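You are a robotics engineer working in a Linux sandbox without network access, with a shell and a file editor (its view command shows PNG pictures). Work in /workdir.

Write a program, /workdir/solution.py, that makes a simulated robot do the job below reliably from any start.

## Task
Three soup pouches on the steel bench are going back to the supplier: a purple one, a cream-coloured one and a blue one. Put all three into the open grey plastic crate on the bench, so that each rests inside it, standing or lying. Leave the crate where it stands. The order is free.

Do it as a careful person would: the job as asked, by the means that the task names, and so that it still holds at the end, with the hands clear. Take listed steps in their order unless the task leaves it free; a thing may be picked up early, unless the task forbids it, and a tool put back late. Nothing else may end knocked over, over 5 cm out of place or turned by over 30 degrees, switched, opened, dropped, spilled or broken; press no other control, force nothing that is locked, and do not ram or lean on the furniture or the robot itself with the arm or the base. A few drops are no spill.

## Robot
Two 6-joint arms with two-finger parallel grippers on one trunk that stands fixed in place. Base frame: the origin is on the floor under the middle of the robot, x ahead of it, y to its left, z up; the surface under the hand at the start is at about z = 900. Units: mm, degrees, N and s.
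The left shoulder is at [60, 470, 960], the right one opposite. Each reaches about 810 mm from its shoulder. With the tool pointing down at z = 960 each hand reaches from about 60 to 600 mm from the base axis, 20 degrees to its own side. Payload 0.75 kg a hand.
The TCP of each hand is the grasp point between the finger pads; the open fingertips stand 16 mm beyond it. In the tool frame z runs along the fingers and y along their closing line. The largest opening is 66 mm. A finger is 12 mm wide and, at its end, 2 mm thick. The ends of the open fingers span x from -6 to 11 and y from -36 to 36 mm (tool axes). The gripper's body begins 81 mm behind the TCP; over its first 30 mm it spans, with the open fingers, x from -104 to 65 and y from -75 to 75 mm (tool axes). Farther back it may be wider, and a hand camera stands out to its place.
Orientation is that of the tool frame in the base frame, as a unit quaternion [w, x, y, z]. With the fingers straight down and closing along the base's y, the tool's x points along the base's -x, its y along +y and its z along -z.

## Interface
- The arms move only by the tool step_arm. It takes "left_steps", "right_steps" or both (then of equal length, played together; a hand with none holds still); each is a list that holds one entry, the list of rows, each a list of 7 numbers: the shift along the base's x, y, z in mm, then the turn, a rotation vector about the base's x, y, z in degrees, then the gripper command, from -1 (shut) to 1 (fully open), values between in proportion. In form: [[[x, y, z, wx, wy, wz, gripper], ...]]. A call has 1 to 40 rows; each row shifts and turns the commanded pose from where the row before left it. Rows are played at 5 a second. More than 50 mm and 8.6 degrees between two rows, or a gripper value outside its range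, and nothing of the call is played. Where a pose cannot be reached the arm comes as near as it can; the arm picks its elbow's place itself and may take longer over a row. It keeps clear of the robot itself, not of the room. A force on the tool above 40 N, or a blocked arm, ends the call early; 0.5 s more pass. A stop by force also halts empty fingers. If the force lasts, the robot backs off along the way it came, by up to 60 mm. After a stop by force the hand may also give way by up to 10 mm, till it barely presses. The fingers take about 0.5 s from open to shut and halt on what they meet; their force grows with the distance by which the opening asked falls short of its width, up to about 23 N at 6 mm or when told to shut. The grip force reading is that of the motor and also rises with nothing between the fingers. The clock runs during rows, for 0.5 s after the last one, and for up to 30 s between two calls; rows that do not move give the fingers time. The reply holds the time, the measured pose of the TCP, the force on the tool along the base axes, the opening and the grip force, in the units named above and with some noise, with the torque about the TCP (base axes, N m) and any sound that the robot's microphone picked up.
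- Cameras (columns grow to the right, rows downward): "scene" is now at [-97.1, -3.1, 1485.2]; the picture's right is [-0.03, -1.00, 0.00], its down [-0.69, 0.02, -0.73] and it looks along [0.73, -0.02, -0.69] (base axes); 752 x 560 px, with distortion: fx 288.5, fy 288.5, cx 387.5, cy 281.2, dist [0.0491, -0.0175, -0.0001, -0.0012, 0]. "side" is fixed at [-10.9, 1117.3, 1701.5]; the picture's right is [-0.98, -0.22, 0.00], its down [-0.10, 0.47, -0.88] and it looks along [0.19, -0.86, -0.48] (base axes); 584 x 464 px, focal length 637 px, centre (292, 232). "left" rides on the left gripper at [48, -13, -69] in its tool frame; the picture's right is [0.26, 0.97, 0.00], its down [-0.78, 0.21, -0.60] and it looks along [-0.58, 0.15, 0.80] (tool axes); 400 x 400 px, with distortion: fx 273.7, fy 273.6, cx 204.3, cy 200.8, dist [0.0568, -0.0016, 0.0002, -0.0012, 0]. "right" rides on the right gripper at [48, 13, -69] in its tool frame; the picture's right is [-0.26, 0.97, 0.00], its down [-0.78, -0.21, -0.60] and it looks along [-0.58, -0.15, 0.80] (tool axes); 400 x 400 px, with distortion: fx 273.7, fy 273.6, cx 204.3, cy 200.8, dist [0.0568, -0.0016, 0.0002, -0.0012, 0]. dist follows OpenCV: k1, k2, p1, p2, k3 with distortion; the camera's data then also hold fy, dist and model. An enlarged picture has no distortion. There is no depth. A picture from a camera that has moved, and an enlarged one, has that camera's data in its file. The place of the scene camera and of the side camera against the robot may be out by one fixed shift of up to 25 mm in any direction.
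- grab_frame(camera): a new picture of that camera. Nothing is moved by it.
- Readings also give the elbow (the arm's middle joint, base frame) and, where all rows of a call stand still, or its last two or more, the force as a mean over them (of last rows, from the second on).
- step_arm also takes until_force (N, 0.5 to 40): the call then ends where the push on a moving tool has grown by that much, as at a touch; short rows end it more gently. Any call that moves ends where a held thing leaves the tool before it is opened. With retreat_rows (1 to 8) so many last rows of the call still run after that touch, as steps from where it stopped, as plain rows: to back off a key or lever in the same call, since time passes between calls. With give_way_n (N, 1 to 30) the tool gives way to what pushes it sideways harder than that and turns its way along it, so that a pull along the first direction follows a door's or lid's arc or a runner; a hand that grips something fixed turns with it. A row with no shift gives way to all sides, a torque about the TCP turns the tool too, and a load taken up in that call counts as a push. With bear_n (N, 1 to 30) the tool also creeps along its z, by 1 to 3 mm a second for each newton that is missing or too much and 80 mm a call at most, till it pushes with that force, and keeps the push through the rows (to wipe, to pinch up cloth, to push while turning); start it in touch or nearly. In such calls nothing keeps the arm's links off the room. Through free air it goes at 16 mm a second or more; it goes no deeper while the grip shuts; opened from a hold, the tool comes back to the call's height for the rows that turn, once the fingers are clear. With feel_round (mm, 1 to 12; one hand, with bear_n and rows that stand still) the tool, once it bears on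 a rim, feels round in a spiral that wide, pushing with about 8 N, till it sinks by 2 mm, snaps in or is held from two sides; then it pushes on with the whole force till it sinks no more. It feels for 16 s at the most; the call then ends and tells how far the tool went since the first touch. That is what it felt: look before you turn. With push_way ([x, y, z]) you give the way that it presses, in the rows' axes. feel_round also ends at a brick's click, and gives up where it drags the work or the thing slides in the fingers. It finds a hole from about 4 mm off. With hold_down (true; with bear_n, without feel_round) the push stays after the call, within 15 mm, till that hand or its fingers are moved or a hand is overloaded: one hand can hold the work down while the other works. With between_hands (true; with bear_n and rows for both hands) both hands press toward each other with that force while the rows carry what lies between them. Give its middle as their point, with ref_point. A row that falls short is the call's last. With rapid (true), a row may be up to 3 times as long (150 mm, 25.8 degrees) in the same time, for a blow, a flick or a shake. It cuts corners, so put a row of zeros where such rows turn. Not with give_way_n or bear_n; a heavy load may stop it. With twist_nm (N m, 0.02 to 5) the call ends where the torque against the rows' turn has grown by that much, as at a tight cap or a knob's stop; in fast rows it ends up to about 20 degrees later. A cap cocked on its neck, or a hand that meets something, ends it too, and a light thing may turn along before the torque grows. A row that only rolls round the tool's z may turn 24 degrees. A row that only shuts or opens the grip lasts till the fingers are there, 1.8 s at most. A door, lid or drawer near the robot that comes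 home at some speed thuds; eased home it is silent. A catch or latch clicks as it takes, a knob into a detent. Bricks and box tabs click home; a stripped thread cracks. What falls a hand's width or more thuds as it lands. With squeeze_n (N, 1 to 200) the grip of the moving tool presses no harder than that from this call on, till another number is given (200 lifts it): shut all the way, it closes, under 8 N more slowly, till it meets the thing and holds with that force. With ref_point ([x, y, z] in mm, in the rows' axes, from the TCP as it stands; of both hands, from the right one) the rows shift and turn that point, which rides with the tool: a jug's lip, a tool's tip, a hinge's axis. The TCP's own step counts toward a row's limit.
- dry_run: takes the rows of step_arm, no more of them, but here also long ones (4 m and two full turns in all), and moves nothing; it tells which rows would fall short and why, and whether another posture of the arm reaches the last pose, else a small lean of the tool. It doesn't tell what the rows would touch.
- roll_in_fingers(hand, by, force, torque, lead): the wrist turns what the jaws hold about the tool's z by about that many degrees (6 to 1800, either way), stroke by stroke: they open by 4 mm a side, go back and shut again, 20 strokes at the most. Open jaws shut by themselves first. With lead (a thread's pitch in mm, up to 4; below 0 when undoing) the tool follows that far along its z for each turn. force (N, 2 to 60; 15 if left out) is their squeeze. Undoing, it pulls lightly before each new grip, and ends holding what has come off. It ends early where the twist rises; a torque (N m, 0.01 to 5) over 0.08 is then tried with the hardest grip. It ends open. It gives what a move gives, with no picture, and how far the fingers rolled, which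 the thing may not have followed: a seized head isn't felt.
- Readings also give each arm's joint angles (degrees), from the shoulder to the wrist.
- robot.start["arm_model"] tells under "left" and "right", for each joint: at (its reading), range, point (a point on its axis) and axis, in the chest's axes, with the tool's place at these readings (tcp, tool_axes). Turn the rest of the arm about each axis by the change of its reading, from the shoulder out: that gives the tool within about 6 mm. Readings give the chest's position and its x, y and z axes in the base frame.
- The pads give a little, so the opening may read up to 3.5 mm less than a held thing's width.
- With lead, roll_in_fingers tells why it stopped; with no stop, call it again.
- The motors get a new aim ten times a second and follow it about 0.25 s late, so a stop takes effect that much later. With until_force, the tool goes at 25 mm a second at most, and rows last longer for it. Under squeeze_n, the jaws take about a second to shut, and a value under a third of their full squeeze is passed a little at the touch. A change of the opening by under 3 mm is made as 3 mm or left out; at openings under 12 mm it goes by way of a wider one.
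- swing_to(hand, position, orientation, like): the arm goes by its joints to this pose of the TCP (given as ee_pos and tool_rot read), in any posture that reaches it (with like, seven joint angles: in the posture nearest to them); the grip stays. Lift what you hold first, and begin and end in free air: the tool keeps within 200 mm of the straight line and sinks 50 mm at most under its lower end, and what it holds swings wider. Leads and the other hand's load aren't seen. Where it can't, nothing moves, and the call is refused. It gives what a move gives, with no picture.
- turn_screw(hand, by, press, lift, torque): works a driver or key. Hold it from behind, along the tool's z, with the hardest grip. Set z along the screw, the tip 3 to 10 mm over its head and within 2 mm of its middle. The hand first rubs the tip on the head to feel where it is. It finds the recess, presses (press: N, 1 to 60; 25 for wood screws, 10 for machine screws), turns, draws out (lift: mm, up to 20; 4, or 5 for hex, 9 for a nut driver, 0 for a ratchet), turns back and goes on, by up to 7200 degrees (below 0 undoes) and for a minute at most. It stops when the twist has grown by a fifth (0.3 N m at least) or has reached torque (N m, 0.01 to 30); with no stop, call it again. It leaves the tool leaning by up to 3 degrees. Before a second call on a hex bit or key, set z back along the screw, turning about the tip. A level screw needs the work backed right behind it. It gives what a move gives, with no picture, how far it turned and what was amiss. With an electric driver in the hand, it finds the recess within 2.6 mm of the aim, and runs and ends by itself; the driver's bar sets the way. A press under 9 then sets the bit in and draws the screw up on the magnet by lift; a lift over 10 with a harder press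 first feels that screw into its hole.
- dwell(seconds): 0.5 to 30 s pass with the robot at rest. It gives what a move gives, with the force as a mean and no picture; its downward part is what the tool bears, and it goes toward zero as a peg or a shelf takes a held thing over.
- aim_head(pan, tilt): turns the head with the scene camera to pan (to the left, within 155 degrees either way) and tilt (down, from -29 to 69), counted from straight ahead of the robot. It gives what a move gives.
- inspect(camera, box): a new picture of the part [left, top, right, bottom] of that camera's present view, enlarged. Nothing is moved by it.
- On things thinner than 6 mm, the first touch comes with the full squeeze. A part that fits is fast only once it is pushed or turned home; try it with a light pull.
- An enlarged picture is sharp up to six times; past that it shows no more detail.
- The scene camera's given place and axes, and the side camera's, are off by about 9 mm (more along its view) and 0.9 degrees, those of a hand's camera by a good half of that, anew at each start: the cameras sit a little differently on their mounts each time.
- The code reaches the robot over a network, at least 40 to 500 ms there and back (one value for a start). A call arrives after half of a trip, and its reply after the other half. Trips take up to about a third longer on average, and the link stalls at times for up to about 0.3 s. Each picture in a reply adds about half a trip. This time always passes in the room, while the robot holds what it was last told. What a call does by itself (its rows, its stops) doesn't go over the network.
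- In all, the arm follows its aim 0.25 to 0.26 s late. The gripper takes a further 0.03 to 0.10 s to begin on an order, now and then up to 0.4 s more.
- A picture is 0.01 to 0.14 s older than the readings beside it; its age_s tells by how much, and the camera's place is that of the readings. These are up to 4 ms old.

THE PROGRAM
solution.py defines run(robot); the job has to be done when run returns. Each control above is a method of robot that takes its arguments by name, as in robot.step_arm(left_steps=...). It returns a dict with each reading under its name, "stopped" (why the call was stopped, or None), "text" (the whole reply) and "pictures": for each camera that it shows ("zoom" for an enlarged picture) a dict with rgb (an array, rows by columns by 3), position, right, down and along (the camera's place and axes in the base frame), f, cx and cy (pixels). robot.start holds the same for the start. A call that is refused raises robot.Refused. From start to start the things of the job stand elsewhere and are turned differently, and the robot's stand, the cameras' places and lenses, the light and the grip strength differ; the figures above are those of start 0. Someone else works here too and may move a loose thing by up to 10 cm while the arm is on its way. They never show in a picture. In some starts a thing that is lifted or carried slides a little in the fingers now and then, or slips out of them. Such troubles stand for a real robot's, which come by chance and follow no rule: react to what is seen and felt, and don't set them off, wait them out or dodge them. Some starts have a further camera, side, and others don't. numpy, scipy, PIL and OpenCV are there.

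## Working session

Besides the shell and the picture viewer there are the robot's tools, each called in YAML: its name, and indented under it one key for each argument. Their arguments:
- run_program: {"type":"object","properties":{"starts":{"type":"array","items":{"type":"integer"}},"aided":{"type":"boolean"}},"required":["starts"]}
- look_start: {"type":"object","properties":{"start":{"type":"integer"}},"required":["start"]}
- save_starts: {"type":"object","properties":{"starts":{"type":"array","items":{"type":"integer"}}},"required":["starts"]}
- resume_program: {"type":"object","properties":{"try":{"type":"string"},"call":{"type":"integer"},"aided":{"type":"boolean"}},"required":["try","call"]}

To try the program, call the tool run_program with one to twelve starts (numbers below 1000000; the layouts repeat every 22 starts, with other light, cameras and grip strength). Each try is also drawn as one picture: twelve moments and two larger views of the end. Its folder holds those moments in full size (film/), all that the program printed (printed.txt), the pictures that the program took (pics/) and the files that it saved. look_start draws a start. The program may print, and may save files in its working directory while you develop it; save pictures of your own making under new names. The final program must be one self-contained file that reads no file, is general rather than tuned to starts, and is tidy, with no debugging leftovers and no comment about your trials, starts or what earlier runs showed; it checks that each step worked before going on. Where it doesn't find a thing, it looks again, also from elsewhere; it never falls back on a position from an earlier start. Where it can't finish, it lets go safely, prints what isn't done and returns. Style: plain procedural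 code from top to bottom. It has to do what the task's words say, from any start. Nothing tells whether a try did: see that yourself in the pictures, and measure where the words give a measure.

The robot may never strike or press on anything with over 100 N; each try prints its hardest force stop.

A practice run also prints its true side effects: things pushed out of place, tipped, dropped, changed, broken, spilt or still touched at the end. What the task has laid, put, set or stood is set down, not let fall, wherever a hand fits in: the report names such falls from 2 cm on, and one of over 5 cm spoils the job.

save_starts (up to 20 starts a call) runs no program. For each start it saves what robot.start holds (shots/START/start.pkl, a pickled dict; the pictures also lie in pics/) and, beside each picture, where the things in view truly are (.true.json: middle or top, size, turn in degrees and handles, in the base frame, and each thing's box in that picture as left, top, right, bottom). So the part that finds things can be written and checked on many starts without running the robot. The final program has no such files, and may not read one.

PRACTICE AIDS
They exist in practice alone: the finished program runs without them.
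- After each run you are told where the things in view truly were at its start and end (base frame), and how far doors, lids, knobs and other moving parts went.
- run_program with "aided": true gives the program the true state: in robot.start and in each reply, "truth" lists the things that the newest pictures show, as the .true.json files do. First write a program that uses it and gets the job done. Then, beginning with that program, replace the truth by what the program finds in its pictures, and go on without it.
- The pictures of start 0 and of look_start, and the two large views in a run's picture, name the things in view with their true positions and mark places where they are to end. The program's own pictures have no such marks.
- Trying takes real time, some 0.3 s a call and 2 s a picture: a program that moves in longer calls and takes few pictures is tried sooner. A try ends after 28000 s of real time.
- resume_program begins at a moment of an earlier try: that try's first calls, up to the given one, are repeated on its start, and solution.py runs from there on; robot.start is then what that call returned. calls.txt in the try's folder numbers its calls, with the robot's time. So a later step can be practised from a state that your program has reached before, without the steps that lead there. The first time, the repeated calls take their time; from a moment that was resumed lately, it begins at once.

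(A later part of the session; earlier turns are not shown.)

run_program:
  starts: [13,14,15,16,17,18,19,20,21,23,25,26]
  aided: true

```text
start 13: the program ran to its end; ended at 244 s after 112 calls; force stops 0; side effects: none; picture: runs/010_start13/film.png
truly, at the start (base frame, mm): pepper bisque pouch middle [380.0, 180.0, 1000.0], turned 0.0 degrees; returns crate middle [488.0, -85.0, 985.0], turned -95.0 degrees; spinach soup pouch middle [451.0, -475.0, 1000.0], turned 113.0 degrees; broccoli soup pouch middle [366.0, 295.0, 993.0], turned 126.0 degrees; sponge middle [578.0, -490.0, 916.0]; thermometer key middle [580.0, 420.0, 919.0], slid to -0.0 (shut 0.0, open 2.0); probe thermometer middle [580.0, 330.0, 909.0], turned -90.0 degrees; tub lid middle [595.0, 570.0, 904.0], turned -90.0 degrees; soup kettle heat dial middle [668.0, -320.0, 952.0], turned to 140.0 degrees (shut 210.0, open 0.0); print key middle [699.0, 465.0, 954.0], slid to -0.0 (shut 0.0, open 2.0); printer switch middle [670.0, 380.0, 918.0], turned to -24.0 degrees (shut -24.0, open 24.0)
truly, at the end (base frame, mm): pepper bisque pouch middle [435.0, -28.0, 1012.0], turned -70.0 degrees; returns crate middle [488.0, -85.0, 985.0], turned -95.0 degrees; spinach soup pouch middle [478.0, -185.0, 1012.0], turned -166.0 degrees; broccoli soup pouch middle [526.0, 14.0, 1005.0], turned 142.0 degrees
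truly, parts that move: thermometer key slides from 0 (shut) to 2 (open) mm: -0 at the start, -0 to -0 on the way, -0 at the end; soup kettle heat dial turns from 210 (shut) to 0 (open) degrees: 140 at the start, 140 to 140 on the way, 140 at the end; print key slides from 0 (shut) to 2 (open) mm: -0 at the start, -0 to -0 on the way, -0 at the end; printer switch turns from -24 (shut) to 24 (open) degrees: -24 at the start, -24 to -24 on the way, -24 at the end; feed key slides from 0 (shut) to 2 (open) mm: -0 at the start, -0 to -0 on the way, -0 at the end; top bench drawer unit drawer slides from 0 (shut) to 635 (open) mm: 0 at the start, 0 to 0 on the way, 0 at the end
All three pouches are in the crate.
looks 3 plans 3 helds 3

start 14: the program ran to its end; ended at 374 s after 149 calls; force stops 0; side effects: spinach pouch was dropped, not set down; spinach soup pouch was let fall 6 cm into its place; picture: runs/010_start14/film.png
truly, at the start (base frame, mm): pepper bisque pouch middle [364.0, 194.0, 1000.0], turned 53.0 degrees; returns crate middle [422.0, -89.0, 985.0], turned 10.0 degrees; spinach soup pouch middle [399.0, -391.0, 1000.0], turned 143.0 degrees; broccoli soup pouch middle [428.0, 399.0, 993.0], turned 123.0 degrees; thermometer key middle [580.0, 470.0, 919.0], slid to -0.0 (shut 0.0, open 2.0); sponge middle [578.0, -440.0, 916.0]; probe thermometer middle [580.0, 380.0, 909.0], turned -90.0 degrees; tub lid middle [595.0, 620.0, 904.0], turned -90.0 degrees; printer switch middle [670.0, 430.0, 918.0], turned to -24.0 degrees (shut -24.0, open 24.0); feed key middle [699.0, 445.0, 954.0], slid to -0.0 (shut 0.0, open 2.0); print key middle [699.0, 515.0, 954.0], slid to -0.0 (shut 0.0, open 2.0)
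truly, at the end (base frame, mm): pepper bisque pouch middle [307.0, -94.0, 1012.0], turned 113.0 degrees; returns crate middle [422.0, -90.0, 985.0], turned 10.0 degrees; spinach soup pouch middle [531.0, -177.0, 1012.0], turned -169.0 degrees; broccoli soup pouch middle [392.0, -49.0, 1005.0], turned 147.0 degrees
truly, parts that move: thermometer key slides from 0 (shut) to 2 (open) mm: -0 at the start, -0 to -0 on the way, -0 at the end; printer switch turns from -24 (shut) to 24 (open) degrees: -24 at the start, -24 to -24 on the way, -24 at the end; feed key slides from 0 (shut) to 2 (open) mm: -0 at the start, -0 to -0 on the way, -0 at the end; print key slides from 0 (shut) to 2 (open) mm: -0 at the start, -0 to -0 on the way, -0 at the end; shop scale tare button slides from 0 (shut) to 2 (open) mm: -0 at the start, -0 to -0 on the way, -0 at the end; top bench drawer unit drawer slides from 0 (shut) to 635 (open) mm: 0 at the start, 0 to 0 on the way, 0 at the end; soup kettle heat dial turns from 210 (shut) to 0 (open) degrees: 140 at the start, 140 to 140 on the way, 140 at the end
All three pouches are in the crate.
looks 3 plans 3 helds 5

start 15: the program ran to its end; ended at 328 s after 167 calls; force stops 0; side effects: bisque pouch was dropped, not set down; pepper bisque pouch was let fall 10 cm into its place; picture: runs/010_start15/film.png
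truly, at the start (base frame, mm): pepper bisque pouch middle [415.0, 244.0, 1000.0], turned -10.0 degrees; returns crate middle [424.0, -50.0, 985.0], turned -170.0 degrees; spinach soup pouch middle [372.0, -379.0, 1000.0], turned -79.0 degrees; broccoli soup pouch middle [445.0, 381.0, 993.0], turned 75.0 degrees; thermometer key middle [580.0, 470.0, 919.0], slid to -0.0 (shut 0.0, open 2.0); sponge middle [578.0, -440.0, 916.0]; probe thermometer middle [580.0, 380.0, 909.0], turned -90.0 degrees; tub lid middle [595.0, 620.0, 904.0], turned -90.0 degrees; printer switch middle [670.0, 430.0, 918.0], turned to -24.0 degrees (shut -24.0, open 24.0); feed key middle [699.0, 445.0, 954.0], slid to -0.0 (shut 0.0, open 2.0); print key middle [699.0, 515.0, 954.0], slid to -0.0 (shut 0.0, open 2.0)
truly, at the end (base frame, mm): pepper bisque pouch middle [343.0, -64.0, 933.0], turned -80.0 degrees; returns crate middle [424.0, -51.0, 985.0], turned -170.0 degrees; spinach soup pouch middle [393.0, -163.0, 1012.0], turned -167.0 degrees; broccoli soup pouch middle [450.0, 47.0, 1005.0], turned -28.0 degrees
truly, parts that move: thermometer key slides from 0 (shut) to 2 (open) mm: -0 at the start, -0 to -0 on the way, -0 at the end; printer switch turns from -24 (shut) to 24 (open) degrees: -24 at the start, -24 to -24 on the way, -24 at the end; feed key slides from 0 (shut) to 2 (open) mm: -0 at the start, -0 to -0 on the way, -0 at the end; print key slides from 0 (shut) to 2 (open) mm: -0 at the start, -0 to -0 on the way, -0 at the end; top bench drawer unit drawer slides from 0 (shut) to 635 (open) mm: 0 at the start, 0 to 0 on the way, 0 at the end; shop scale tare button slides from 0 (shut) to 2 (open) mm: -0 at the start, -0 to -0 on the way, -0 at the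 end; soup kettle heat dial turns from 210 (shut) to 0 (open) degrees: 140 at the start, 140 to 140 on the way, 140 at the end
Not done, as not in the crate: purple
looks 3 plans 3 helds 5

start 16: the program ran to its end; ended at 479 s after 198 calls; force stops 0; side effects: broccoli pouch was dropped, not set down; broccoli soup pouch was let fall 14 cm into its place; picture: runs/010_start16/film.png
truly, at the start (base frame, mm): pepper bisque pouch middle [372.0, 231.0, 1000.0], turned -155.0 degrees; returns crate middle [340.0, -50.0, 985.0], turned -90.0 degrees; spinach soup pouch middle [303.0, -330.0, 1000.0], turned -29.0 degrees; broccoli soup pouch middle [402.0, 385.0, 993.0], turned 52.0 degrees; thermometer key middle [530.0, 470.0, 919.0], slid to -0.0 (shut 0.0, open 2.0); sponge middle [528.0, -440.0, 916.0]; probe thermometer middle [530.0, 380.0, 909.0], turned -90.0 degrees; tub lid middle [545.0, 620.0, 904.0], turned -90.0 degrees; printer switch middle [620.0, 430.0, 918.0], turned to -24.0 degrees (shut -24.0, open 24.0); feed key middle [649.0, 445.0, 954.0], slid to -0.0 (shut 0.0, open 2.0); print key middle [649.0, 515.0, 954.0], slid to -0.0 (shut 0.0, open 2.0); soup kettle heat dial middle [618.0, -270.0, 952.0], turned to 140.0 degrees (shut 210.0, open 0.0)
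truly, at the end (base frame, mm): pepper bisque pouch middle [358.0, 223.0, 1000.0], turned -157.0 degrees; returns crate middle [340.0, -50.0, 985.0], turned -90.0 degrees; spinach soup pouch middle [346.0, -78.0, 1012.0], turned 73.0 degrees; broccoli soup pouch middle [352.0, 535.0, 916.0], turned 5.0 degrees
truly, parts that move: thermometer key slides from 0 (shut) to 2 (open) mm: -0 at the start, -0 to -0 on the way, -0 at the end; printer switch turns from -24 (shut) to 24 (open) degrees: -24 at the start, -24 to -24 on the way, -24 at the end; feed key slides from 0 (shut) to 2 (open) mm: -0 at the start, -0 to -0 on the way, -0 at the end; print key slides from 0 (shut) to 2 (open) mm: -0 at the start, -0 to -0 on the way, -0 at the end; soup kettle heat dial turns from 210 (shut) to 0 (open) degrees: 140 at the start, 140 to 140 on the way, 140 at the end; top bench drawer unit drawer slides from 0 (shut) to 635 (open) mm: 0 at the start, 0 to 0 on the way, 0 at the end; shop scale tare button slides from 0 (shut) to 2 (open) mm: -0 at the start, -0 to -0 on the way, -0 at the end; printer cover turns from 0 (shut) to 100 (open) degrees: -0 at the start, -0 to -0 on the way, -0 at the end
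      STOP stopped in row 11 (left hand): the held thing left the tool; the commanded  (398 353 1156 31 26) w0.0 F2 | ahead 55 aside 180 down 240 dyaw -26 tilt 99 foot 873
Not done, as not in the crate: purple, blue
looks 8 plans 8 helds 1

start 17: the program ran to its end; ended at 277 s after 111 calls; force stops 1, the hardest at 40 N; side effects: none; picture: runs/010_start17/film.png
truly, at the start (base frame, mm): pepper bisque pouch middle [438.0, 265.0, 1000.0], turned 2.0 degrees; returns crate middle [491.0, -54.0, 985.0], turned 11.0 degrees; spinach soup pouch middle [411.0, -451.0, 1000.0], turned -39.0 degrees; broccoli soup pouch middle [383.0, 379.0, 993.0], turned 52.0 degrees; thermometer key middle [630.0, 470.0, 919.0], slid to -0.0 (shut 0.0, open 2.0); sponge middle [628.0, -440.0, 916.0]; probe thermometer middle [630.0, 380.0, 909.0], turned -90.0 degrees
truly, at the end (base frame, mm): pepper bisque pouch middle [354.0, -47.0, 1012.0], turned -76.0 degrees; returns crate middle [491.0, -54.0, 985.0], turned 11.0 degrees; spinach soup pouch middle [512.0, -120.0, 1012.0], turned 24.0 degrees; broccoli soup pouch middle [438.0, -10.0, 1005.0], turned -45.0 degrees
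truly, parts that move: thermometer key slides from 0 (shut) to 2 (open) mm: -0 at the start, -0 to -0 on the way, -0 at the end; printer switch turns from -24 (shut) to 24 (open) degrees: -24 at the start, -24 to -24 on the way, -24 at the end; feed key slides from 0 (shut) to 2 (open) mm: -0 at the start, -0 to -0 on the way, -0 at the end; print key slides from 0 (shut) to 2 (open) mm: -0 at the start, -0 to -0 on the way, -0 at the end; top bench drawer unit drawer slides from 0 (shut) to 635 (open) mm: 0 at the start, 0 to 0 on the way, 0 at the end; soup kettle heat dial turns from 210 (shut) to 0 (open) degrees: 140 at the start, 140 to 140 on the way, 140 at the end
      STOP stopped in row 2 (right hand): the force on the tool passed its limit at 40 (533 -117 1098 31 49) w20.6 F6 | ahead -20 aside 8 down 86 dyaw -7 tilt 0 foot 912
All three pouches are in the crate.
looks 3 plans 3 helds 3

start 18: the program ran to its end; ended at 351 s after 158 calls; force stops 0; side effects: bisque pouch was dropped, not set down; pepper bisque pouch was let fall 8 cm into its place; picture: runs/010_start18/film.png
truly, at the start (base frame, mm): pepper bisque pouch middle [338.0, 165.0, 1000.0], turned -99.0 degrees; returns crate middle [371.0, -100.0, 985.0], turned -179.0 degrees; spinach soup pouch middle [348.0, -441.0, 1000.0], turned -37.0 degrees; broccoli soup pouch middle [403.0, 372.0, 993.0], turned -139.0 degrees; thermometer key middle [530.0, 470.0, 919.0], slid to -0.0 (shut 0.0, open 2.0); sponge middle [528.0, -440.0, 916.0]; probe thermometer middle [530.0, 380.0, 909.0], turned -90.0 degrees; tub lid middle [545.0, 620.0, 904.0], turned -90.0 degrees; printer switch middle [620.0, 430.0, 918.0], turned to -24.0 degrees (shut -24.0, open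 24.0); feed key middle [649.0, 445.0, 954.0], slid to -0.0 (shut 0.0, open 2.0); print key middle [649.0, 515.0, 954.0], slid to -0.0 (shut 0.0, open 2.0)
truly, at the end (base frame, mm): pepper bisque pouch middle [236.0, -111.0, 1007.0], turned -89.0 degrees; returns crate middle [370.0, -100.0, 985.0], turned -179.0 degrees; spinach soup pouch middle [381.0, -180.0, 1012.0], turned -7.0 degrees; broccoli soup pouch middle [345.0, -36.0, 1005.0], turned 143.0 degrees
truly, parts that move: thermometer key slides from 0 (shut) to 2 (open) mm: -0 at the start, -0 to -0 on the way, -0 at the end; printer switch turns from -24 (shut) to 24 (open) degrees: -24 at the start, -24 to -24 on the way, -24 at the end; feed key slides from 0 (shut) to 2 (open) mm: -0 at the start, -0 to -0 on the way, -0 at the end; print key slides from 0 (shut) to 2 (open) mm: -0 at the start, -0 to -0 on the way, -0 at the end; top bench drawer unit drawer slides from 0 (shut) to 635 (open) mm: 0 at the start, 0 to 0 on the way, 0 at the end; printer cover turns from 0 (shut) to 100 (open) degrees: -0 at the start, -0 to -0 on the way, -0 at the end
All three pouches are in the crate.
looks 3 plans 3 helds 5

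start 19: the program ran to its end; ended at 382 s after 176 calls; force stops 0; side effects: none; picture: runs/010_start19/film.png
truly, at the start (base frame, mm): pepper bisque pouch middle [501.0, 358.0, 1000.0], turned 82.0 degrees; returns crate middle [462.0, 69.0, 985.0], turned 2.0 degrees; spinach soup pouch middle [338.0, -276.0, 1000.0], turned -65.0 degrees; broccoli soup pouch middle [390.0, 513.0, 993.0], turned -168.0 degrees; probe thermometer middle [580.0, 480.0, 909.0], turned -90.0 degrees; thermometer key middle [580.0, 570.0, 919.0], slid to -0.0 (shut 0.0, open 2.0); sponge middle [578.0, -340.0, 916.0]; printer switch middle [670.0, 530.0, 918.0], turned to -24.0 degrees (shut -24.0, open 24.0)
truly, at the end (base frame, mm): pepper bisque pouch middle [514.0, 122.0, 1012.0], turned 162.0 degrees; returns crate middle [462.0, 69.0, 985.0], turned 2.0 degrees; spinach soup pouch middle [404.0, 9.0, 1012.0], turned -151.0 degrees; broccoli soup pouch middle [333.0, 104.0, 1005.0], turned 91.0 degrees
truly, parts that move: thermometer key slides from 0 (shut) to 2 (open) mm: -0 at the start, -0 to -0 on the way, -0 at the end; printer switch turns from -24 (shut) to 24 (open) degrees: -24 at the start, -24 to -24 on the way, -24 at the end; feed key slides from 0 (shut) to 2 (open) mm: -0 at the start, -0 to -0 on the way, -0 at the end; print key slides from 0 (shut) to 2 (open) mm: -0 at the start, -0 to -0 on the way, -0 at the end; top bench drawer unit drawer slides from 0 (shut) to 635 (open) mm: 0 at the start, 0 to 0 on the way, 0 at the end; soup kettle heat dial turns from 210 (shut) to 0 (open) degrees: 140 at the start, 140 to 140 on the way, 140 at the end; printer cover turns from 0 (shut) to 100 (open) degrees: -0 at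 the start, -0 to -0 on the way, -0 at the end
All three pouches are in the crate.
looks 4 plans 4 helds 8

start 20: the program ran to its end; ended at 230 s after 105 calls; force stops 0; side effects: none; picture: runs/010_start20/film.png
truly, at the start (base frame, mm): pepper bisque pouch middle [294.0, 251.0, 1000.0], turned -90.0 degrees; returns crate middle [444.0, -42.0, 985.0], turned 177.0 degrees; spinach soup pouch middle [367.0, -400.0, 1000.0], turned 93.0 degrees; broccoli soup pouch middle [510.0, 388.0, 993.0], turned -78.0 degrees; thermometer key middle [580.0, 470.0, 919.0], slid to -0.0 (shut 0.0, open 2.0); sponge middle [578.0, -440.0, 916.0]; probe thermometer middle [580.0, 380.0, 909.0], turned -90.0 degrees; tub lid middle [595.0, 620.0, 904.0], turned -90.0 degrees; feed key middle [699.0, 445.0, 954.0], slid to -0.0 (shut 0.0, open 2.0); print key middle [699.0, 515.0, 954.0], slid to -0.0 (shut 0.0, open 2.0)
truly, at the end (base frame, mm): pepper bisque pouch middle [469.0, 13.0, 1012.0], turned -21.0 degrees; returns crate middle [444.0, -42.0, 985.0], turned 177.0 degrees; spinach soup pouch middle [505.0, -108.0, 1012.0], turned 15.0 degrees; broccoli soup pouch middle [331.0, -31.0, 1005.0], turned -80.0 degrees
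truly, parts that move: thermometer key slides from 0 (shut) to 2 (open) mm: -0 at the start, -0 to -0 on the way, -0 at the end; feed key slides from 0 (shut) to 2 (open) mm: -0 at the start, -0 to -0 on the way, -0 at the end; print key slides from 0 (shut) to 2 (open) mm: -0 at the start, -0 to -0 on the way, -0 at the end; soup kettle heat dial turns from 210 (shut) to 0 (open) degrees: 140 at the start, 140 to 140 on the way, 140 at the end; top bench drawer unit drawer slides from 0 (shut) to 635 (open) mm: 0 at the start, 0 to 0 on the way, 0 at the end; shop scale tare button slides from 0 (shut) to 2 (open) mm: -0 at the start, -0 to -0 on the way, -0 at the end; printer cover turns from 0 (shut) to 100 (open) degrees: -0 at the start, -0 to -0 on the way, -0 at the end; printer switch turns from -24 (shut) to 24 (open) degrees: -24 at the start, -24 to -24 on the way, -24 at the end
All three pouches are in the crate.
looks 3 plans 3 helds 3

start 21: the program ran to its end; ended at 269 s after 126 calls; force stops 0; side effects: none; picture: runs/010_start21/film.png
truly, at the start (base frame, mm): pepper bisque pouch middle [402.0, 316.0, 1000.0], turned -16.0 degrees; returns crate middle [435.0, -21.0, 985.0], turned 91.0 degrees; spinach soup pouch middle [439.0, -275.0, 1000.0], turned 0.0 degrees; broccoli soup pouch middle [454.0, 440.0, 993.0], turned 161.0 degrees; thermometer key middle [580.0, 470.0, 919.0], slid to -0.0 (shut 0.0, open 2.0); sponge middle [578.0, -440.0, 916.0]; probe thermometer middle [580.0, 380.0, 909.0], turned -90.0 degrees; tub lid middle [595.0, 620.0, 904.0], turned -90.0 degrees; printer switch middle [670.0, 430.0, 918.0], turned to -24.0 degrees (shut -24.0, open 24.0); feed key middle [699.0, 445.0, 954.0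], slid to -0.0 (shut 0.0, open 2.0)
truly, at the end (base frame, mm): pepper bisque pouch middle [477.0, 34.0, 1012.0], turned -60.0 degrees; returns crate middle [435.0, -21.0, 985.0], turned 91.0 degrees; spinach soup pouch middle [438.0, -125.0, 1012.0], turned 17.0 degrees; broccoli soup pouch middle [382.0, 22.0, 1005.0], turned 105.0 degrees
truly, parts that move: thermometer key slides from 0 (shut) to 2 (open) mm: -0 at the start, -0 to -0 on the way, -0 at the end; printer switch turns from -24 (shut) to 24 (open) degrees: -24 at the start, -24 to -24 on the way, -24 at the end; feed key slides from 0 (shut) to 2 (open) mm: -0 at the start, -0 to -0 on the way, -0 at the end; print key slides from 0 (shut) to 2 (open) mm: -0 at the start, -0 to -0 on the way, -0 at the end; top bench drawer unit drawer slides from 0 (shut) to 635 (open) mm: 0 at the start, 0 to 0 on the way, 0 at the end; soup kettle heat dial turns from 210 (shut) to 0 (open) degrees: 140 at the start, 140 to 140 on the way, 140 at the end; shop scale tare button slides from 0 (shut) to 2 (open) mm: -0 at the start, -0 to -0 on the way, -0 at the end; printer cover turns from 0 (shut) to 100 (open) degrees: -0 at the start, -0 to -0 on the way, -0 at the end
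All three pouches are in the crate.
looks 4 plans 4 helds 3

start 23: the program ran to its end; ended at 231 s after 98 calls; force stops 0; side effects: none; picture: runs/010_start23/film.png
truly, at the start (base frame, mm): pepper bisque pouch middle [354.0, 166.0, 1000.0], turned 9.0 degrees; returns crate middle [420.0, -107.0, 985.0], turned 95.0 degrees; spinach soup pouch middle [372.0, -485.0, 1000.0], turned 110.0 degrees; broccoli soup pouch middle [447.0, 321.0, 993.0], turned 173.0 degrees; sponge middle [578.0, -490.0, 916.0]; thermometer key middle [580.0, 420.0, 919.0], slid to -0.0 (shut 0.0, open 2.0); probe thermometer middle [580.0, 330.0, 909.0], turned -90.0 degrees; tub lid middle [595.0, 570.0, 904.0], turned -90.0 degrees; soup kettle heat dial middle [668.0, -320.0, 952.0], turned to 140.0 degrees (shut 210.0, open 0.0); print key middle [699.0, 465.0, 954.0], slid to -0.0 (shut 0.0, open 2.0)
truly, at the end (base frame, mm): pepper bisque pouch middle [366.0, -63.0, 1012.0], turned -78.0 degrees; returns crate middle [420.0, -107.0, 985.0], turned 95.0 degrees; spinach soup pouch middle [293.0, -522.0, 916.0], turned 120.0 degrees; broccoli soup pouch middle [463.0, -37.0, 1005.0], turned 122.0 degrees
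truly, parts that move: thermometer key slides from 0 (shut) to 2 (open) mm: -0 at the start, -0 to -0 on the way, -0 at the end; soup kettle heat dial turns from 210 (shut) to 0 (open) degrees: 140 at the start, 140 to 140 on the way, 140 at the end; print key slides from 0 (shut) to 2 (open) mm: -0 at the start, -0 to -0 on the way, -0 at the end; printer switch turns from -24 (shut) to 24 (open) degrees: -24 at the start, -24 to -24 on the way, -24 at the end; feed key slides from 0 (shut) to 2 (open) mm: -0 at the start, -0 to -0 on the way, -0 at the end; top bench drawer unit drawer slides from 0 (shut) to 635 (open) mm: 0 at the start, 0 to 0 on the way, 0 at the end; printer cover turns from 0 (shut) to 100 (open) degrees: -0 at the start, -0 to -0 on the way, -0 at the end; shop scale tare button slides from 0 (shut) to 2 (open) mm: -0 at the start, -0 to -0 on the way, -0 at the end
      STOP stopped in row 12 (right hand): the held thing left the tool; the commanded (387 -433 1165 -44 26) w0.0 F5 | ahead -7 aside -132 down 248 dyaw -17 tilt 98 foot 875
Not done, as not in the crate: cream
looks 3 plans 3 helds 2

start 25: the program ran to its end; ended at 265 s after 117 calls; force stops 0; side effects: none; picture: runs/010_start25/film.png
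truly, at the start (base frame, mm): pepper bisque pouch middle [409.0, 298.0, 1000.0], turned -141.0 degrees; returns crate middle [469.0, -87.0, 985.0], turned -174.0 degrees; spinach soup pouch middle [414.0, -448.0, 1000.0], turned 79.0 degrees; broccoli soup pouch middle [466.0, 454.0, 993.0], turned 94.0 degrees; thermometer key middle [630.0, 470.0, 919.0], slid to -0.0 (shut 0.0, open 2.0); sponge middle [628.0, -440.0, 916.0]; probe thermometer middle [630.0, 380.0, 909.0], turned -90.0 degrees
truly, at the end (base frame, mm): pepper bisque pouch middle [420.0, -33.0, 1012.0], turned 143.0 degrees; returns crate middle [469.0, -87.0, 985.0], turned -174.0 degrees; spinach soup pouch middle [533.0, -149.0, 1012.0], turned 12.0 degrees; broccoli soup pouch middle [347.0, -78.0, 1005.0], turned 117.0 degrees
truly, parts that move: thermometer key slides from 0 (shut) to 2 (open) mm: -0 at the start, -0 to -0 on the way, -0 at the end; printer switch turns from -24 (shut) to 24 (open) degrees: -24 at the start, -24 to -24 on the way, -24 at the end; feed key slides from 0 (shut) to 2 (open) mm: -0 at the start, -0 to -0 on the way, -0 at the end; print key slides from 0 (shut) to 2 (open) mm: -0 at the start, -0 to -0 on the way, -0 at the end; top bench drawer unit drawer slides from 0 (shut) to 635 (open) mm: 0 at the start, 0 to 0 on the way, 0 at the end; shop scale tare button slides from 0 (shut) to 2 (open) mm: -0 at the start, -0 to -0 on the way, -0 at the end; soup kettle heat dial turns from 210 (shut) to 0 (open) degrees: 140 at the start, 140 to 140 on the way, 140 at the end
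All three pouches are in the crate.
looks 3 plans 3 helds 3

start 26: the program ran to its end; ended at 369 s after 179 calls; force stops 0; side effects: none; picture: runs/010_start26/film.png
truly, at the start (base frame, mm): pepper bisque pouch middle [420.0, 131.0, 1000.0], turned -17.0 degrees; returns crate middle [442.0, -156.0, 985.0], turned -89.0 degrees; spinach soup pouch middle [395.0, -447.0, 1000.0], turned 177.0 degrees; broccoli soup pouch middle [328.0, 356.0, 993.0], turned 136.0 degrees; sponge middle [578.0, -490.0, 916.0]; thermometer key middle [580.0, 420.0, 919.0], slid to -0.0 (shut 0.0, open 2.0); probe thermometer middle [580.0, 330.0, 909.0], turned -90.0 degrees; tub lid middle [595.0, 570.0, 904.0], turned -90.0 degrees; soup kettle heat dial middle [668.0, -320.0, 952.0], turned to 140.0 degrees (shut 210.0, open 0.0); print key middle [699.0, 465.0, 954.0], slid to -0.0 (shut 0.0, open 2.0)
truly, at the end (base frame, mm): pepper bisque pouch middle [352.0, -83.0, 1012.0], turned -68.0 degrees; returns crate middle [442.0, -156.0, 985.0], turned -89.0 degrees; spinach soup pouch middle [457.0, -230.0, 1012.0], turned -137.0 degrees; broccoli soup pouch middle [438.0, -55.0, 1005.0], turned 135.0 degrees
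truly, parts that move: thermometer key slides from 0 (shut) to 2 (open) mm: -0 at the start, -0 to -0 on the way, -0 at the end; soup kettle heat dial turns from 210 (shut) to 0 (open) degrees: 140 at the start, 140 to 140 on the way, 140 at the end; print key slides from 0 (shut) to 2 (open) mm: -0 at the start, -0 to -0 on the way, -0 at the end; printer switch turns from -24 (shut) to 24 (open) degrees: -24 at the start, -24 to -24 on the way, -24 at the end; feed key slides from 0 (shut) to 2 (open) mm: -0 at the start, -0 to -0 on the way, -0 at the end; top bench drawer unit drawer slides from 0 (shut) to 635 (open) mm: 0 at the start, 0 to 0 on the way, 0 at the end
All three pouches are in the crate.
looks 6 plans 6 helds 3
```

```bash
cd /workdir/runs && f(){ grep -v -E ' (crate|check|world|pre) ' 010_start$1/trace.txt | awk -v n=$2 '$2=="plan"{p=($3==n)} p' | cut -c1-165 | sed 's/  */ /g'; }; f 14 cream | grep -v step; echo; f 15 purple | grep -v step; echo; f 18 purple | grep -v step
```

```text
t240 plan cream (403 -402 1058 -36 20)(499 -157 1256 14 56)(499 -157 1070 14 48) room 43
t260 shut cream (402 -403 1058 -36 20) w12.2 F7 | ahead -10 aside 2 down 58 dyaw -1 tilt 1 foot 900
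t262 lift cream (402 -403 1087 -36 20) w12.2 F19 | ahead -9 aside 1 down 58 dyaw -1 tilt 2 foot 928
t268 way (469 -302 1267 6 41) w12.2 F33 | ahead 6 aside 2 down 58 dyaw -1 tilt 14 foot 1091 off(0 2 -8)
t270 way (486 -222 1276 11 49) w12.2 F17 | ahead 7 aside 3 down 59 dyaw -1 tilt 14 foot 1099 off(2 3 -11)
t272 way (500 -155 1256 13 54) w12.2 F27 | ahead 9 aside 3 down 58 dyaw -0 tilt 17 foot 1078 off(0 2 -12)
t272 held cream s0.89 change(6 -10 0 0 -18 0) (500 -155 1256 13 54) w12.2 F27 | ahead 10 aside 4 down 59 dyaw -0 tilt 17 foot 1078
t279 way (500 -136 1171 14 50) w12.2 F30 | ahead 5 aside 4 down 60 dyaw 0 tilt 12 foot 997 off(6 11 -32)
t280 way (501 -138 1170 14 54) w12.2 F28 | ahead 9 aside 5 down 58 dyaw 0 tilt 16 foot 993 off(7 9 -33)
t282 way (500 -138 1171 14 58) w12.2 F26 | ahead 9 aside 4 down 58 dyaw 0 tilt 16 foot 994 off(7 9 -32)
t284 way (500 -153 1256 14 54) w12.2 F36 | ahead 5 aside 4 down 60 dyaw -1 tilt 13 foot 1081 off(1 4 -12)
t284 held cream s0.93 change(-5 -8 3 -1 -18 -1) (500 -153 1256 14 54) w12.2 F36 | ahead 5 aside 4 down 59 dyaw -1 tilt 13 foot 1081
t290 way (512 -139 1169 14 50) w12.2 F30 | ahead 0 aside 3 down 60 dyaw -1 tilt 8 foot 999 off(7 10 -33)
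t292 way (512 -140 1169 14 53) w12.0 F29 | ahead 4 aside 4 down 59 dyaw 0 tilt 11 foot 996 off(8 9 -33)
t293 way (511 -141 1169 14 58) w12.0 F27 | ahead 8 aside 5 down 58 dyaw 0 tilt 15 foot 993 off(7 8 -33)
t295 way (500 -154 1256 14 55) w12.2 F36 | ahead 5 aside 4 down 60 dyaw -1 tilt 13 foot 1081 off(0 3 -13)
t295 held cream s0.92 change(-5 -7 3 -1 -18 -1) (500 -154 1256 14 55) w12.2 F36 | ahead 5 aside 4 down 59 dyaw -1 tilt 13 foot 1081
t302 way (512 -142 1173 14 50) w12.0 F26 | ahead 0 aside 4 down 60 dyaw -1 tilt 7 foot 1004 off(7 9 -29)
t303 way (512 -142 1169 14 54) w12.0 F28 | ahead 3 aside 5 down 60 dyaw 0 tilt 11 foot 996 off(8 8 -33)
t305 way (512 -142 1169 14 58) w12.0 F26 | ahead 7 aside 5 down 59 dyaw 0 tilt 14 foot 993 off(8 8 -33)
t307 way (500 -153 1255 14 55) w12.2 F36 | ahead 5 aside 3 down 60 dyaw -1 tilt 12 foot 1080 off(1 4 -14)
t308 way (499 -154 1256 14 54) w12.0 F36 | ahead 4 aside 3 down 60 dyaw -1 tilt 11 foot 1082 off(0 3 -12)
t310 way (501 -153 1257 14 55) w12.0 F4 | ahead 5 aside 4 down 60 dyaw -1 tilt 12 foot 1082 off(2 4 -12)
t312 way (495 -213 1259 11 49) w12.0 F15 | ahead -2 aside 2 down 60 dyaw -1 tilt 5 foot 1092 off(11 11 -28)
t313 way (495 -216 1260 11 52) w12.0 F29 | ahead 1 aside 3 down 60 dyaw -1 tilt 9 foot 1089 off(11 9 -27)
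t314 way (496 -216 1260 10 56) w12.0 F28 | ahead 6 aside 3 down 59 dyaw -0 tilt 13 foot 1086 off(11 9 -27)
t351 gone cream (461 -226 1169 11 59) w65.9 F2 | ahead 78 aside 35 down 157 dyaw 0 tilt 0 foot 912

t109 plan purple (412 240 1058 -10 20)(307 -62 1256 -69 61)(301 -63 1070 -69 48) room 40
t129 shut purple (411 240 1062 -10 19) w12.0 F6 | ahead 3 aside 2 down 61 dyaw -2 tilt 2 foot 900
t131 lift purple (409 241 1086 -10 19) w12.0 F19 | ahead 2 aside 3 down 62 dyaw -2 tilt 2 foot 923
t135 way (341 141 1285 -15 47) w11.5 F30 | ahead 10 aside -2 down 58 dyaw 1 tilt 8 foot 1117 off(-1 -4 -8)
t139 way (307 26 1309 -45 59) w11.0 F27 | ahead 17 aside 1 down 65 dyaw 1 tilt 9 foot 1132 off(-1 -4 -12)
t142 way (307 -66 1256 -69 60) w11.0 F25 | ahead 17 aside 1 down 75 dyaw -0 tilt 7 foot 1071 off(0 -4 -16)
t142 held purple s0.99 change(-6 -13 -10 -1 -8 5) (307 -66 1256 -69 60) w11.0 F25 | ahead 17 aside 1 down 75 dyaw -0 tilt 7 foot 1071
t151 way (315 -59 1178 -69 53) w11.0 F25 | ahead 7 aside 0 down 77 dyaw -1 tilt 3 foot 998 off(4 -10 -33)
t152 way (315 -60 1176 -69 57) w11.0 F26 | ahead 12 aside -1 down 77 dyaw -1 tilt 4 foot 994 off(4 -11 -35)
t154 way (314 -60 1175 -69 61) w11.0 F25 | ahead 17 aside -4 down 76 dyaw -2 tilt 7 foot 989 off(3 -11 -35)
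t155 way (309 -65 1257 -69 61) w11.0 F34 | ahead 17 aside 2 down 76 dyaw -0 tilt 7 foot 1071 off(2 -3 -15)
t155 held purple s0.98 change(-6 -14 -10 0 -7 4) (309 -65 1257 -69 61) w11.0 F34 | ahead 18 aside 1 down 75 dyaw -0 tilt 7 foot 1073
t165 way (315 -57 1180 -68 53) w11.0 F25 | ahead 8 aside 1 down 77 dyaw -1 tilt 3 foot 1000 off(5 -9 -31)
t166 way (314 -59 1176 -69 57) w11.0 F26 | ahead 11 aside -2 down 77 dyaw -2 tilt 4 foot 995 off(4 -11 -34)
t168 way (315 -59 1176 -69 61) w11.0 F24 | ahead 17 aside -4 down 77 dyaw -2 tilt 7 foot 990 off(4 -11 -34)
t169 way (310 -65 1256 -69 60) w11.0 F34 | ahead 17 aside 1 down 76 dyaw -0 tilt 6 foot 1072 off(3 -3 -16)
t169 held purple s0.97 change(-4 -13 -12 -2 -7 5) (310 -65 1256 -69 60) w11.0 F34 | ahead 16 aside 1 down 75 dyaw -0 tilt 6 foot 1072
t179 way (314 -57 1182 -69 53) w11.0 F24 | ahead 6 aside 1 down 77 dyaw -1 tilt 4 foot 1001 off(5 -8 -29)
t180 way (314 -59 1177 -68 57) w11.0 F27 | ahead 10 aside -2 down 77 dyaw -2 tilt 4 foot 996 off(5 -10 -35)
t181 way (313 -60 1177 -69 61) w11.0 F25 | ahead 15 aside -4 down 77 dyaw -2 tilt 6 foot 991 off(4 -10 -35)
t183 way (309 -65 1257 -69 60) w11.0 F34 | ahead 16 aside 1 down 76 dyaw -0 tilt 6 foot 1073 off(2 -2 -15)
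t184 way (309 -65 1258 -69 60) w11.0 F32 | ahead 16 aside 1 down 76 dyaw -0 tilt 6 foot 1074 off(2 -3 -14)
t185 way (309 -65 1258 -69 60) w11.0 F30 | ahead 16 aside 2 down 76 dyaw -0 tilt 6 foot 1074 off(2 -3 -14)
t188 way (313 14 1293 -45 57) w11.0 F14 | ahead 11 aside 2 down 67 dyaw 0 tilt 6 foot 1119 off(5 -17 -31)
t189 way (313 15 1297 -45 61) w11.0 F28 | ahead 17 aside 0 down 65 dyaw -0 tilt 10 foot 1119 off(4 -16 -27)
t190 way (313 15 1297 -45 65) w11.0 F26 | ahead 18 aside -2 down 64 dyaw -0 tilt 10 foot 1119 off(4 -16 -27)
t218 gone purple (287 48 1190 -45 67) w66.0 F11 | ahead 125 aside -75 down 182 dyaw 10 tilt 41 foot 903
t249 look cream s1.18 (334 -438 1140 58 0) change(0 3 1 2 3 1) err(-2 -1 1 1) tilt0

t122 plan purple (328 162 1058 -102 20)(269 -88 1256 -64 63)(268 -88 1070 -64 48) room 39
t144 shut purple (327 163 1061 -102 20) w14.0 F2 | ahead -5 aside 6 down 60 dyaw 3 tilt 3 foot 900
t145 lift purple (327 163 1087 -102 20) w14.0 F17 | ahead -4 aside 6 down 60 dyaw 3 tilt 3 foot 926
t149 way (275 202 1271 -114 37) w14.0 F29 | ahead 11 aside 6 down 61 dyaw 4 tilt 11 foot 1095 off(2 0 -4)
t155 way (272 -30 1310 -72 63) w14.0 F13 | ahead 13 aside -5 down 53 dyaw 1 tilt 14 foot 1141 off(3 -4 -13)
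t157 way (272 -91 1252 -64 61) w14.0 F26 | ahead 9 aside -10 down 52 dyaw 1 tilt 11 foot 1086 off(3 -3 -16)
t157 held purple s1.04 change(1 -2 4 1 -11 1) (272 -91 1252 -64 61) w14.0 F26 | ahead 10 aside -10 down 52 dyaw 0 tilt 11 foot 1086
t168 way (270 -96 1168 -64 55) w14.0 F22 | ahead 3 aside -10 down 53 dyaw -0 tilt 4 foot 1009 off(3 -10 -33)
t169 way (270 -96 1162 -64 58) w14.0 F25 | ahead 5 aside -11 down 53 dyaw 0 tilt 7 foot 999 off(2 -10 -39)
t171 way (271 -97 1163 -64 62) w14.0 F25 | ahead 9 aside -13 down 52 dyaw -0 tilt 11 foot 997 off(4 -11 -38)
t173 way (269 -94 1254 -64 62) w14.0 F32 | ahead 9 aside -9 down 52 dyaw 1 tilt 11 foot 1088 off(1 -6 -14)
t173 held purple s1.08 change(0 -2 5 1 -11 2) (269 -94 1254 -64 62) w14.0 F32 | ahead 9 aside -9 down 53 dyaw 1 tilt 10 foot 1088
t185 way (270 -96 1168 -64 54) w14.0 F23 | ahead 2 aside -10 down 53 dyaw 0 tilt 3 foot 1010 off(2 -9 -33)
t186 way (273 -97 1162 -64 58) w14.0 F27 | ahead 5 aside -12 down 53 dyaw -0 tilt 7 foot 1000 off(4 -11 -39)
t188 way (272 -97 1162 -64 62) w14.0 F25 | ahead 9 aside -13 down 53 dyaw -0 tilt 10 foot 996 off(4 -10 -39)
t189 way (270 -93 1252 -64 62) w14.0 F31 | ahead 8 aside -10 down 52 dyaw 1 tilt 10 foot 1087 off(1 -5 -16)
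t189 held purple s1.08 change(0 -2 6 2 -10 2) (270 -93 1252 -64 62) w14.0 F31 | ahead 8 aside -10 down 52 dyaw 1 tilt 10 foot 1088
t201 way (272 -95 1166 -64 54) w14.0 F25 | ahead 1 aside -11 down 54 dyaw -0 tilt 2 foot 1009 off(3 -9 -35)
t202 way (272 -96 1163 -64 58) w14.0 F27 | ahead 4 aside -11 down 53 dyaw 0 tilt 6 foot 1001 off(3 -10 -38)
t204 way (274 -97 1163 -64 62) w14.0 F25 | ahead 8 aside -13 down 53 dyaw -0 tilt 10 foot 997 off(5 -11 -38)
t205 way (272 -93 1253 -64 62) w14.0 F32 | ahead 8 aside -9 down 52 dyaw 1 tilt 9 foot 1088 off(3 -5 -15)
t207 way (272 -93 1253 -64 62) w14.0 F29 | ahead 8 aside -9 down 52 dyaw 1 tilt 9 foot 1089 off(3 -5 -15)
t208 way (272 -93 1254 -64 62) w14.0 F28 | ahead 8 aside -9 down 53 dyaw 1 tilt 9 foot 1089 off(3 -5 -14)
t210 way (274 -44 1292 -72 61) w14.0 F28 | ahead 8 aside -6 down 54 dyaw 1 tilt 9 foot 1127 off(6 -18 -31)
t211 way (275 -43 1290 -72 64) w14.0 F28 | ahead 11 aside -7 down 53 dyaw 1 tilt 12 foot 1122 off(7 -17 -33)
t213 way (274 -43 1291 -73 68) w14.0 F26 | ahead 15 aside -6 down 53 dyaw 2 tilt 15 foot 1120 off(6 -17 -32)
t246 gone purple (260 -1 1186 -72 67) w65.8 F3 | ahead 116 aside -55 down 181 dyaw -17 tilt 41 foot 911
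t280 look cream s0.94 (337 -360 1140 -80 1) change(-11 -18 1 -3 1 0) err(-10 1 1 -4) tilt0
```

```bash
cd /workdir/runs && g(){ grep -v -E ' (crate|check|world|step|held|touch|plan) ' 010_start$1/trace.txt | cut -c1-150 | sed 's/  */ /g'; }; g 16 | grep -v ' way' | head -50; echo; g 23 | tail -8; echo; g 26 | grep -v ' way'; echo;  g 21 | grep -v ' way' | head -12;  echo; g 19 | grep -v ' way' | head -30
```

```text
t9 calibration s0.92 
t33 look blue s0.72 (346 369 1139 6 0) change(-7 7 -3 2 2 -2) err(4 -4 -3 -1) tilt0
t54 pre blue s0.72 moved 1
t58 shut blue (408 384 1043 51 20) w14.5 F4 | ahead -2 aside 2 down 49 dyaw 1 tilt 2 foot 900
t60 lift blue (407 384 1075 51 20) w14.5 F16 | ahead -3 aside 2 down 50 dyaw 2 tilt 2 foot 931
t70 gone blue (387 345 1175 31 25) w66.0 F9 | ahead 67 aside 181 down 259 dyaw -26 tilt 99 foot 873
t96 look purple s0.71 (300 237 1141 -15 0) change(3 11 -2 -5 0 -4) err(-6 -3 -2 -4) tilt0
t114 pre purple s0.48 moved 6
t121 shut purple (370 230 1059 21 19) w14.2 F4 | ahead 2 aside -1 down 59 dyaw 4 tilt 1 foot 900
t122 lift purple (370 230 1087 21 20) w7.6 F6 | ahead -13 aside -2 down 87 dyaw 2 tilt 0 foot 900
t132 gone purple (358 228 1178 21 20) w65.7 F19 | ahead -2 aside -4 down 178 dyaw 2 tilt 0 foot 900
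t160 look purple s0.72 (294 251 1141 -24 0) change(-1 2 -1 1 1 -4) err(-5 1 -1 -4) tilt0
t179 pre purple s0.42 moved 22
t183 gone purple (346 220 1181 19 20) w65.7 F19 | ahead 12 aside -1 down 181 dyaw 4 tilt 0 foot 900
t204 look purple s0.73 (293 252 1143 -24 0) change(-1 2 -1 1 1 -4) err(-5 1 -1 -4) tilt0
t224 pre purple s0.42 moved 23
t228 gone purple (346 219 1183 19 20) w65.7 F19 | ahead 12 aside -0 down 183 dyaw 4 tilt 0 foot 900
t257 look purple s0.72 (292 253 1143 -24 0) change(0 2 0 1 1 -5) err(-5 1 0 -5) tilt0
t277 pre purple s0.42 moved 21
t281 gone purple (349 220 1182 18 20) w65.7 F18 | ahead 10 aside -0 down 182 dyaw 5 tilt 0 foot 900
t308 look purple s0.73 (294 254 1143 -24 0) change(-1 2 0 1 1 -5) err(-5 1 0 -4) tilt0
t327 pre purple s0.43 moved 20
t331 gone purple (347 221 1182 19 20) w65.7 F19 | ahead 11 aside -1 down 182 dyaw 4 tilt 0 foot 900
t359 look purple s0.73 (293 253 1144 -24 0) change(3 -2 -11 4 2 -4) err(-2 -1 -11 -2) tilt0
t379 pre purple s0.45 moved 21
t383 gone purple (350 218 1183 21 20) w65.7 F20 | ahead 9 aside 2 down 183 dyaw 2 tilt 0 foot 900
t410 look cream s0.97 (265 -264 1140 -74 1) change(10 -1 3 3 -3 0) err(-8 4 3 0) tilt0
t423 pre cream s0.64 moved 6
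t428 shut cream (298 -329 1062 -29 20) w11.2 F13 | ahead 5 aside 1 down 62 dyaw -0 tilt 0 foot 900
t429 lift cream (298 -329 1088 -29 20) w11.2 F15 | ahead 4 aside 1 down 62 dyaw -0 tilt 0 foot 925
t461 gone cream (341 -99 1161 72 42) w66.0 F8 | ahead 22 aside 2 down 149 dyaw 1 tilt 0 foot 912

t157 way (364 -67 1109 -74 47) w12.8 F25 | ahead -12 aside 5 down 72 dyaw -4 tilt 7 foot 927 off(1 1 -14)
t172 gone purple (359 -49 1154 -74 48) w65.8 F6 | ahead 15 aside 3 down 142 dyaw -4 tilt 0 foot 912
t190 look cream s1.21 (400 -432 1140 -112 1) change(-6 18 5 1 -3 -2) err(-1 12 5 0) tilt0
t199 pre cream s0.81 moved 8
t204 shut cream (369 -478 1059 -70 20) w12.2 F13 | ahead 8 aside 1 down 59 dyaw -0 tilt 0 foot 900
t206 lift cream (370 -476 1090 -70 20) w12.2 F19 | ahead 8 aside 1 down 58 dyaw -1 tilt 1 foot 931
t209 way (387 -433 1165 -44 26) w0.0 F5 | ahead -7 aside -132 down 248 dyaw -17 tilt 98 foot 875 off(-22 -65 -107)
t216 gone cream (378 -422 1177 -44 26) w66.1 F9 | ahead 9 aside -131 down 261 dyaw -16 tilt 99 foot 872

t9 calibration s0.86 
t30 look blue s0.71 (331 418 1139 -86 1) change(-12 4 -7 -1 -4 0) err(-3 0 -7 -1) tilt0
t50 pre blue s1.15 moved 1
t55 shut blue (327 353 1048 -45 19) w11.5 F9 | ahead -2 aside -3 down 54 dyaw 1 tilt 3 foot 899
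t56 lift blue (325 353 1074 -46 19) w11.5 F15 | ahead -2 aside -4 down 54 dyaw 1 tilt 2 foot 926
t90 gone blue (439 -34 1133 -41 51) w66.0 F14 | ahead 12 aside -16 down 128 dyaw -4 tilt 0 foot 912
t107 look purple s0.82 (375 211 1138 -58 8) change(0 9 -1 -2 1 3) err(4 10 -1 -1) tilt0
t120 pre purple s0.93 moved 1
t127 shut purple (428 140 1064 -18 19) w11.0 F11 | ahead -5 aside -11 down 64 dyaw 2 tilt 0 foot 900
t128 lift purple (428 140 1077 -17 19) w11.0 F21 | ahead -6 aside -10 down 64 dyaw 1 tilt 0 foot 913
t153 gone purple (417 144 1149 -17 23) w65.8 F14 | ahead -39 aside -9 down 149 dyaw 0 tilt 0 foot 900
t168 look purple s0.82 (367 215 1138 -59 0) change(-16 -2 1 1 2 3) err(8 9 1 0) tilt0
t184 pre purple s0.97 moved 23
t188 gone purple (376 159 1177 -17 21) w65.8 F19 | ahead 4 aside -11 down 177 dyaw -0 tilt 0 foot 900
t203 look purple s0.74 (343 208 1139 -57 0) change(7 3 -3 0 1 4) err(8 6 -3 1) tilt0
t217 pre purple s0.93 moved 1
t223 shut purple (387 153 1063 -16 19) w11.8 F10 | ahead -9 aside -10 down 62 dyaw -1 tilt 2 foot 900
t224 lift purple (387 152 1083 -17 19) w11.8 F20 | ahead -8 aside -10 down 63 dyaw -0 tilt 1 foot 920
t259 gone purple (359 -80 1143 -68 50) w65.8 F9 | ahead 0 aside -8 down 131 dyaw -0 tilt 0 foot 912
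t276 look cream s0.96 (350 -404 1139 -45 0) change(-2 2 -4 -4 1 1) err(2 1 -4 -4) tilt0
t285 pre cream s0.91 moved 0
t289 shut cream (399 -446 1062 -7 19) w11.5 F11 | ahead -5 aside -4 down 62 dyaw 4 tilt 0 foot 900
t291 lift cream (400 -447 1088 -7 19) w4.8 F8 | ahead -6 aside -7 down 87 dyaw 4 tilt 2 foot 900
t300 gone cream (388 -445 1177 -7 20) w65.5 F12 | ahead 7 aside -11 down 177 dyaw 4 tilt 0 foot 900
t312 look cream s0.96 (347 -413 1140 -44 0) change(-1 -3 -5 -4 1 4) err(3 -3 -5 -3) tilt0
t321 pre cream s0.97 moved 0
t325 shut cream (400 -461 1062 -6 19) w11.5 F13 | ahead -8 aside -4 down 62 dyaw 4 tilt 1 foot 900
t326 lift cream (399 -460 1086 -6 19) w11.5 F15 | ahead -7 aside -5 down 62 dyaw 4 tilt 1 foot 924
t355 gone cream (439 -241 1165 40 42) w66.0 F8 | ahead 21 aside -3 down 153 dyaw 3 tilt 0 foot 912

t9 calibration s0.86 
t30 look purple s0.86 (371 379 1139 -58 0) change(-9 -2 3 -1 2 1) err(-4 5 3 -1) tilt0
t51 pre purple s1.11 moved 0
t56 shut purple (399 319 1062 -17 19) w12.2 F10 | ahead 4 aside -2 down 62 dyaw 2 tilt 0 foot 900
t57 lift purple (399 320 1087 -17 19) w12.2 F17 | ahead 3 aside -3 down 62 dyaw 2 tilt 0 foot 925
t90 gone purple (465 60 1151 -61 46) w65.9 F7 | ahead 28 aside -2 down 139 dyaw 1 tilt 0 foot 912
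t106 look blue s0.86 (419 505 1140 -62 0) change(-2 -7 -2 0 3 0) err(-5 -1 -2 -1) tilt0
t120 pre blue s1.03 moved 0
t125 shut blue (452 437 1049 -20 19) w12.8 F12 | ahead 1 aside 1 down 56 dyaw 1 tilt 2 foot 900
t126 lift blue (452 438 1072 -20 19) w7.0 F6 | ahead -8 aside 2 down 79 dyaw 2 tilt 2 foot 899
t138 gone blue (440 441 1162 -20 20) w65.9 F2 | ahead 5 aside 9 down 169 dyaw 2 tilt 0 foot 900
t150 look blue s0.85 (413 509 1140 -61 0) change(-2 -7 -5 1 3 1) err(-5 -4 -5 -1) tilt0

t9 calibration s0.90 
t30 look blue s0.76 (337 542 1139 -30 0) change(-13 -1 -6 -4 1 0) err(-8 -7 -6 -4) tilt0
t51 pre blue s0.85 moved 0
t57 shut blue (386 507 1046 8 19) w14.4 F6 | ahead 5 aside 2 down 52 dyaw 4 tilt 3 foot 899
t58 lift blue (383 507 1073 8 19) w14.4 F16 | ahead 4 aside 2 down 52 dyaw 4 tilt 3 foot 926
t93 gone blue (338 127 1145 -89 38) w66.0 F8 | ahead 23 aside -5 down 140 dyaw -0 tilt 0 foot 912
t110 look purple s0.79 (458 405 1138 -55 0) change(-3 9 1 -5 0 1) err(-8 1 1 -4) tilt0
t124 pre purple s0.98 moved 1
t130 shut purple (491 356 1055 -102 41) w16.0 F9 | ahead -4 aside -3 down 54 dyaw 2 tilt 1 foot 900
t132 lift purple (492 357 1084 -102 40) w16.0 F24 | ahead -5 aside -3 down 55 dyaw 2 tilt 1 foot 928
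t194 gone purple (497 377 1142 -102 52) w65.6 F3 | ahead 15 aside -3 down 142 dyaw 2 tilt 0 foot 900
t211 look purple s0.73 (450 415 1138 -58 0) change(-9 6 4 -3 -1 -3) err(-15 2 4 -4) tilt0
t226 pre purple s0.99 moved 1
t231 shut purple (474 363 1055 -104 21) w15.2 F5 | ahead -5 aside -2 down 54 dyaw 4 tilt 0 foot 900
t233 lift purple (474 364 1087 -104 20) w15.2 F27 | ahead -5 aside -1 down 54 dyaw 4 tilt 2 foot 931
t281 gone purple (495 129 1134 -19 46) w65.6 F9 | ahead 20 aside -0 down 122 dyaw 1 tilt 0 foot 912
t308 look cream s1.15 (302 -342 1140 73 0) change(19 2 -3 -1 1 0) err(5 0 -3 -1) tilt0
t316 pre cream s0.99 moved 0
t320 shut cream (342 -272 1055 114 20) w13.6 F7 | ahead -2 aside 1 down 54 dyaw 2 tilt 2 foot 899
t322 lift cream (340 -274 1089 114 20) w13.4 F20 | ahead -3 aside 1 down 55 dyaw 2 tilt 3 foot 932
t360 gone cream (389 0 1141 28 46) w66.0 F6 | ahead 18 aside 1 down 129 dyaw 1 tilt 0 foot 912
```

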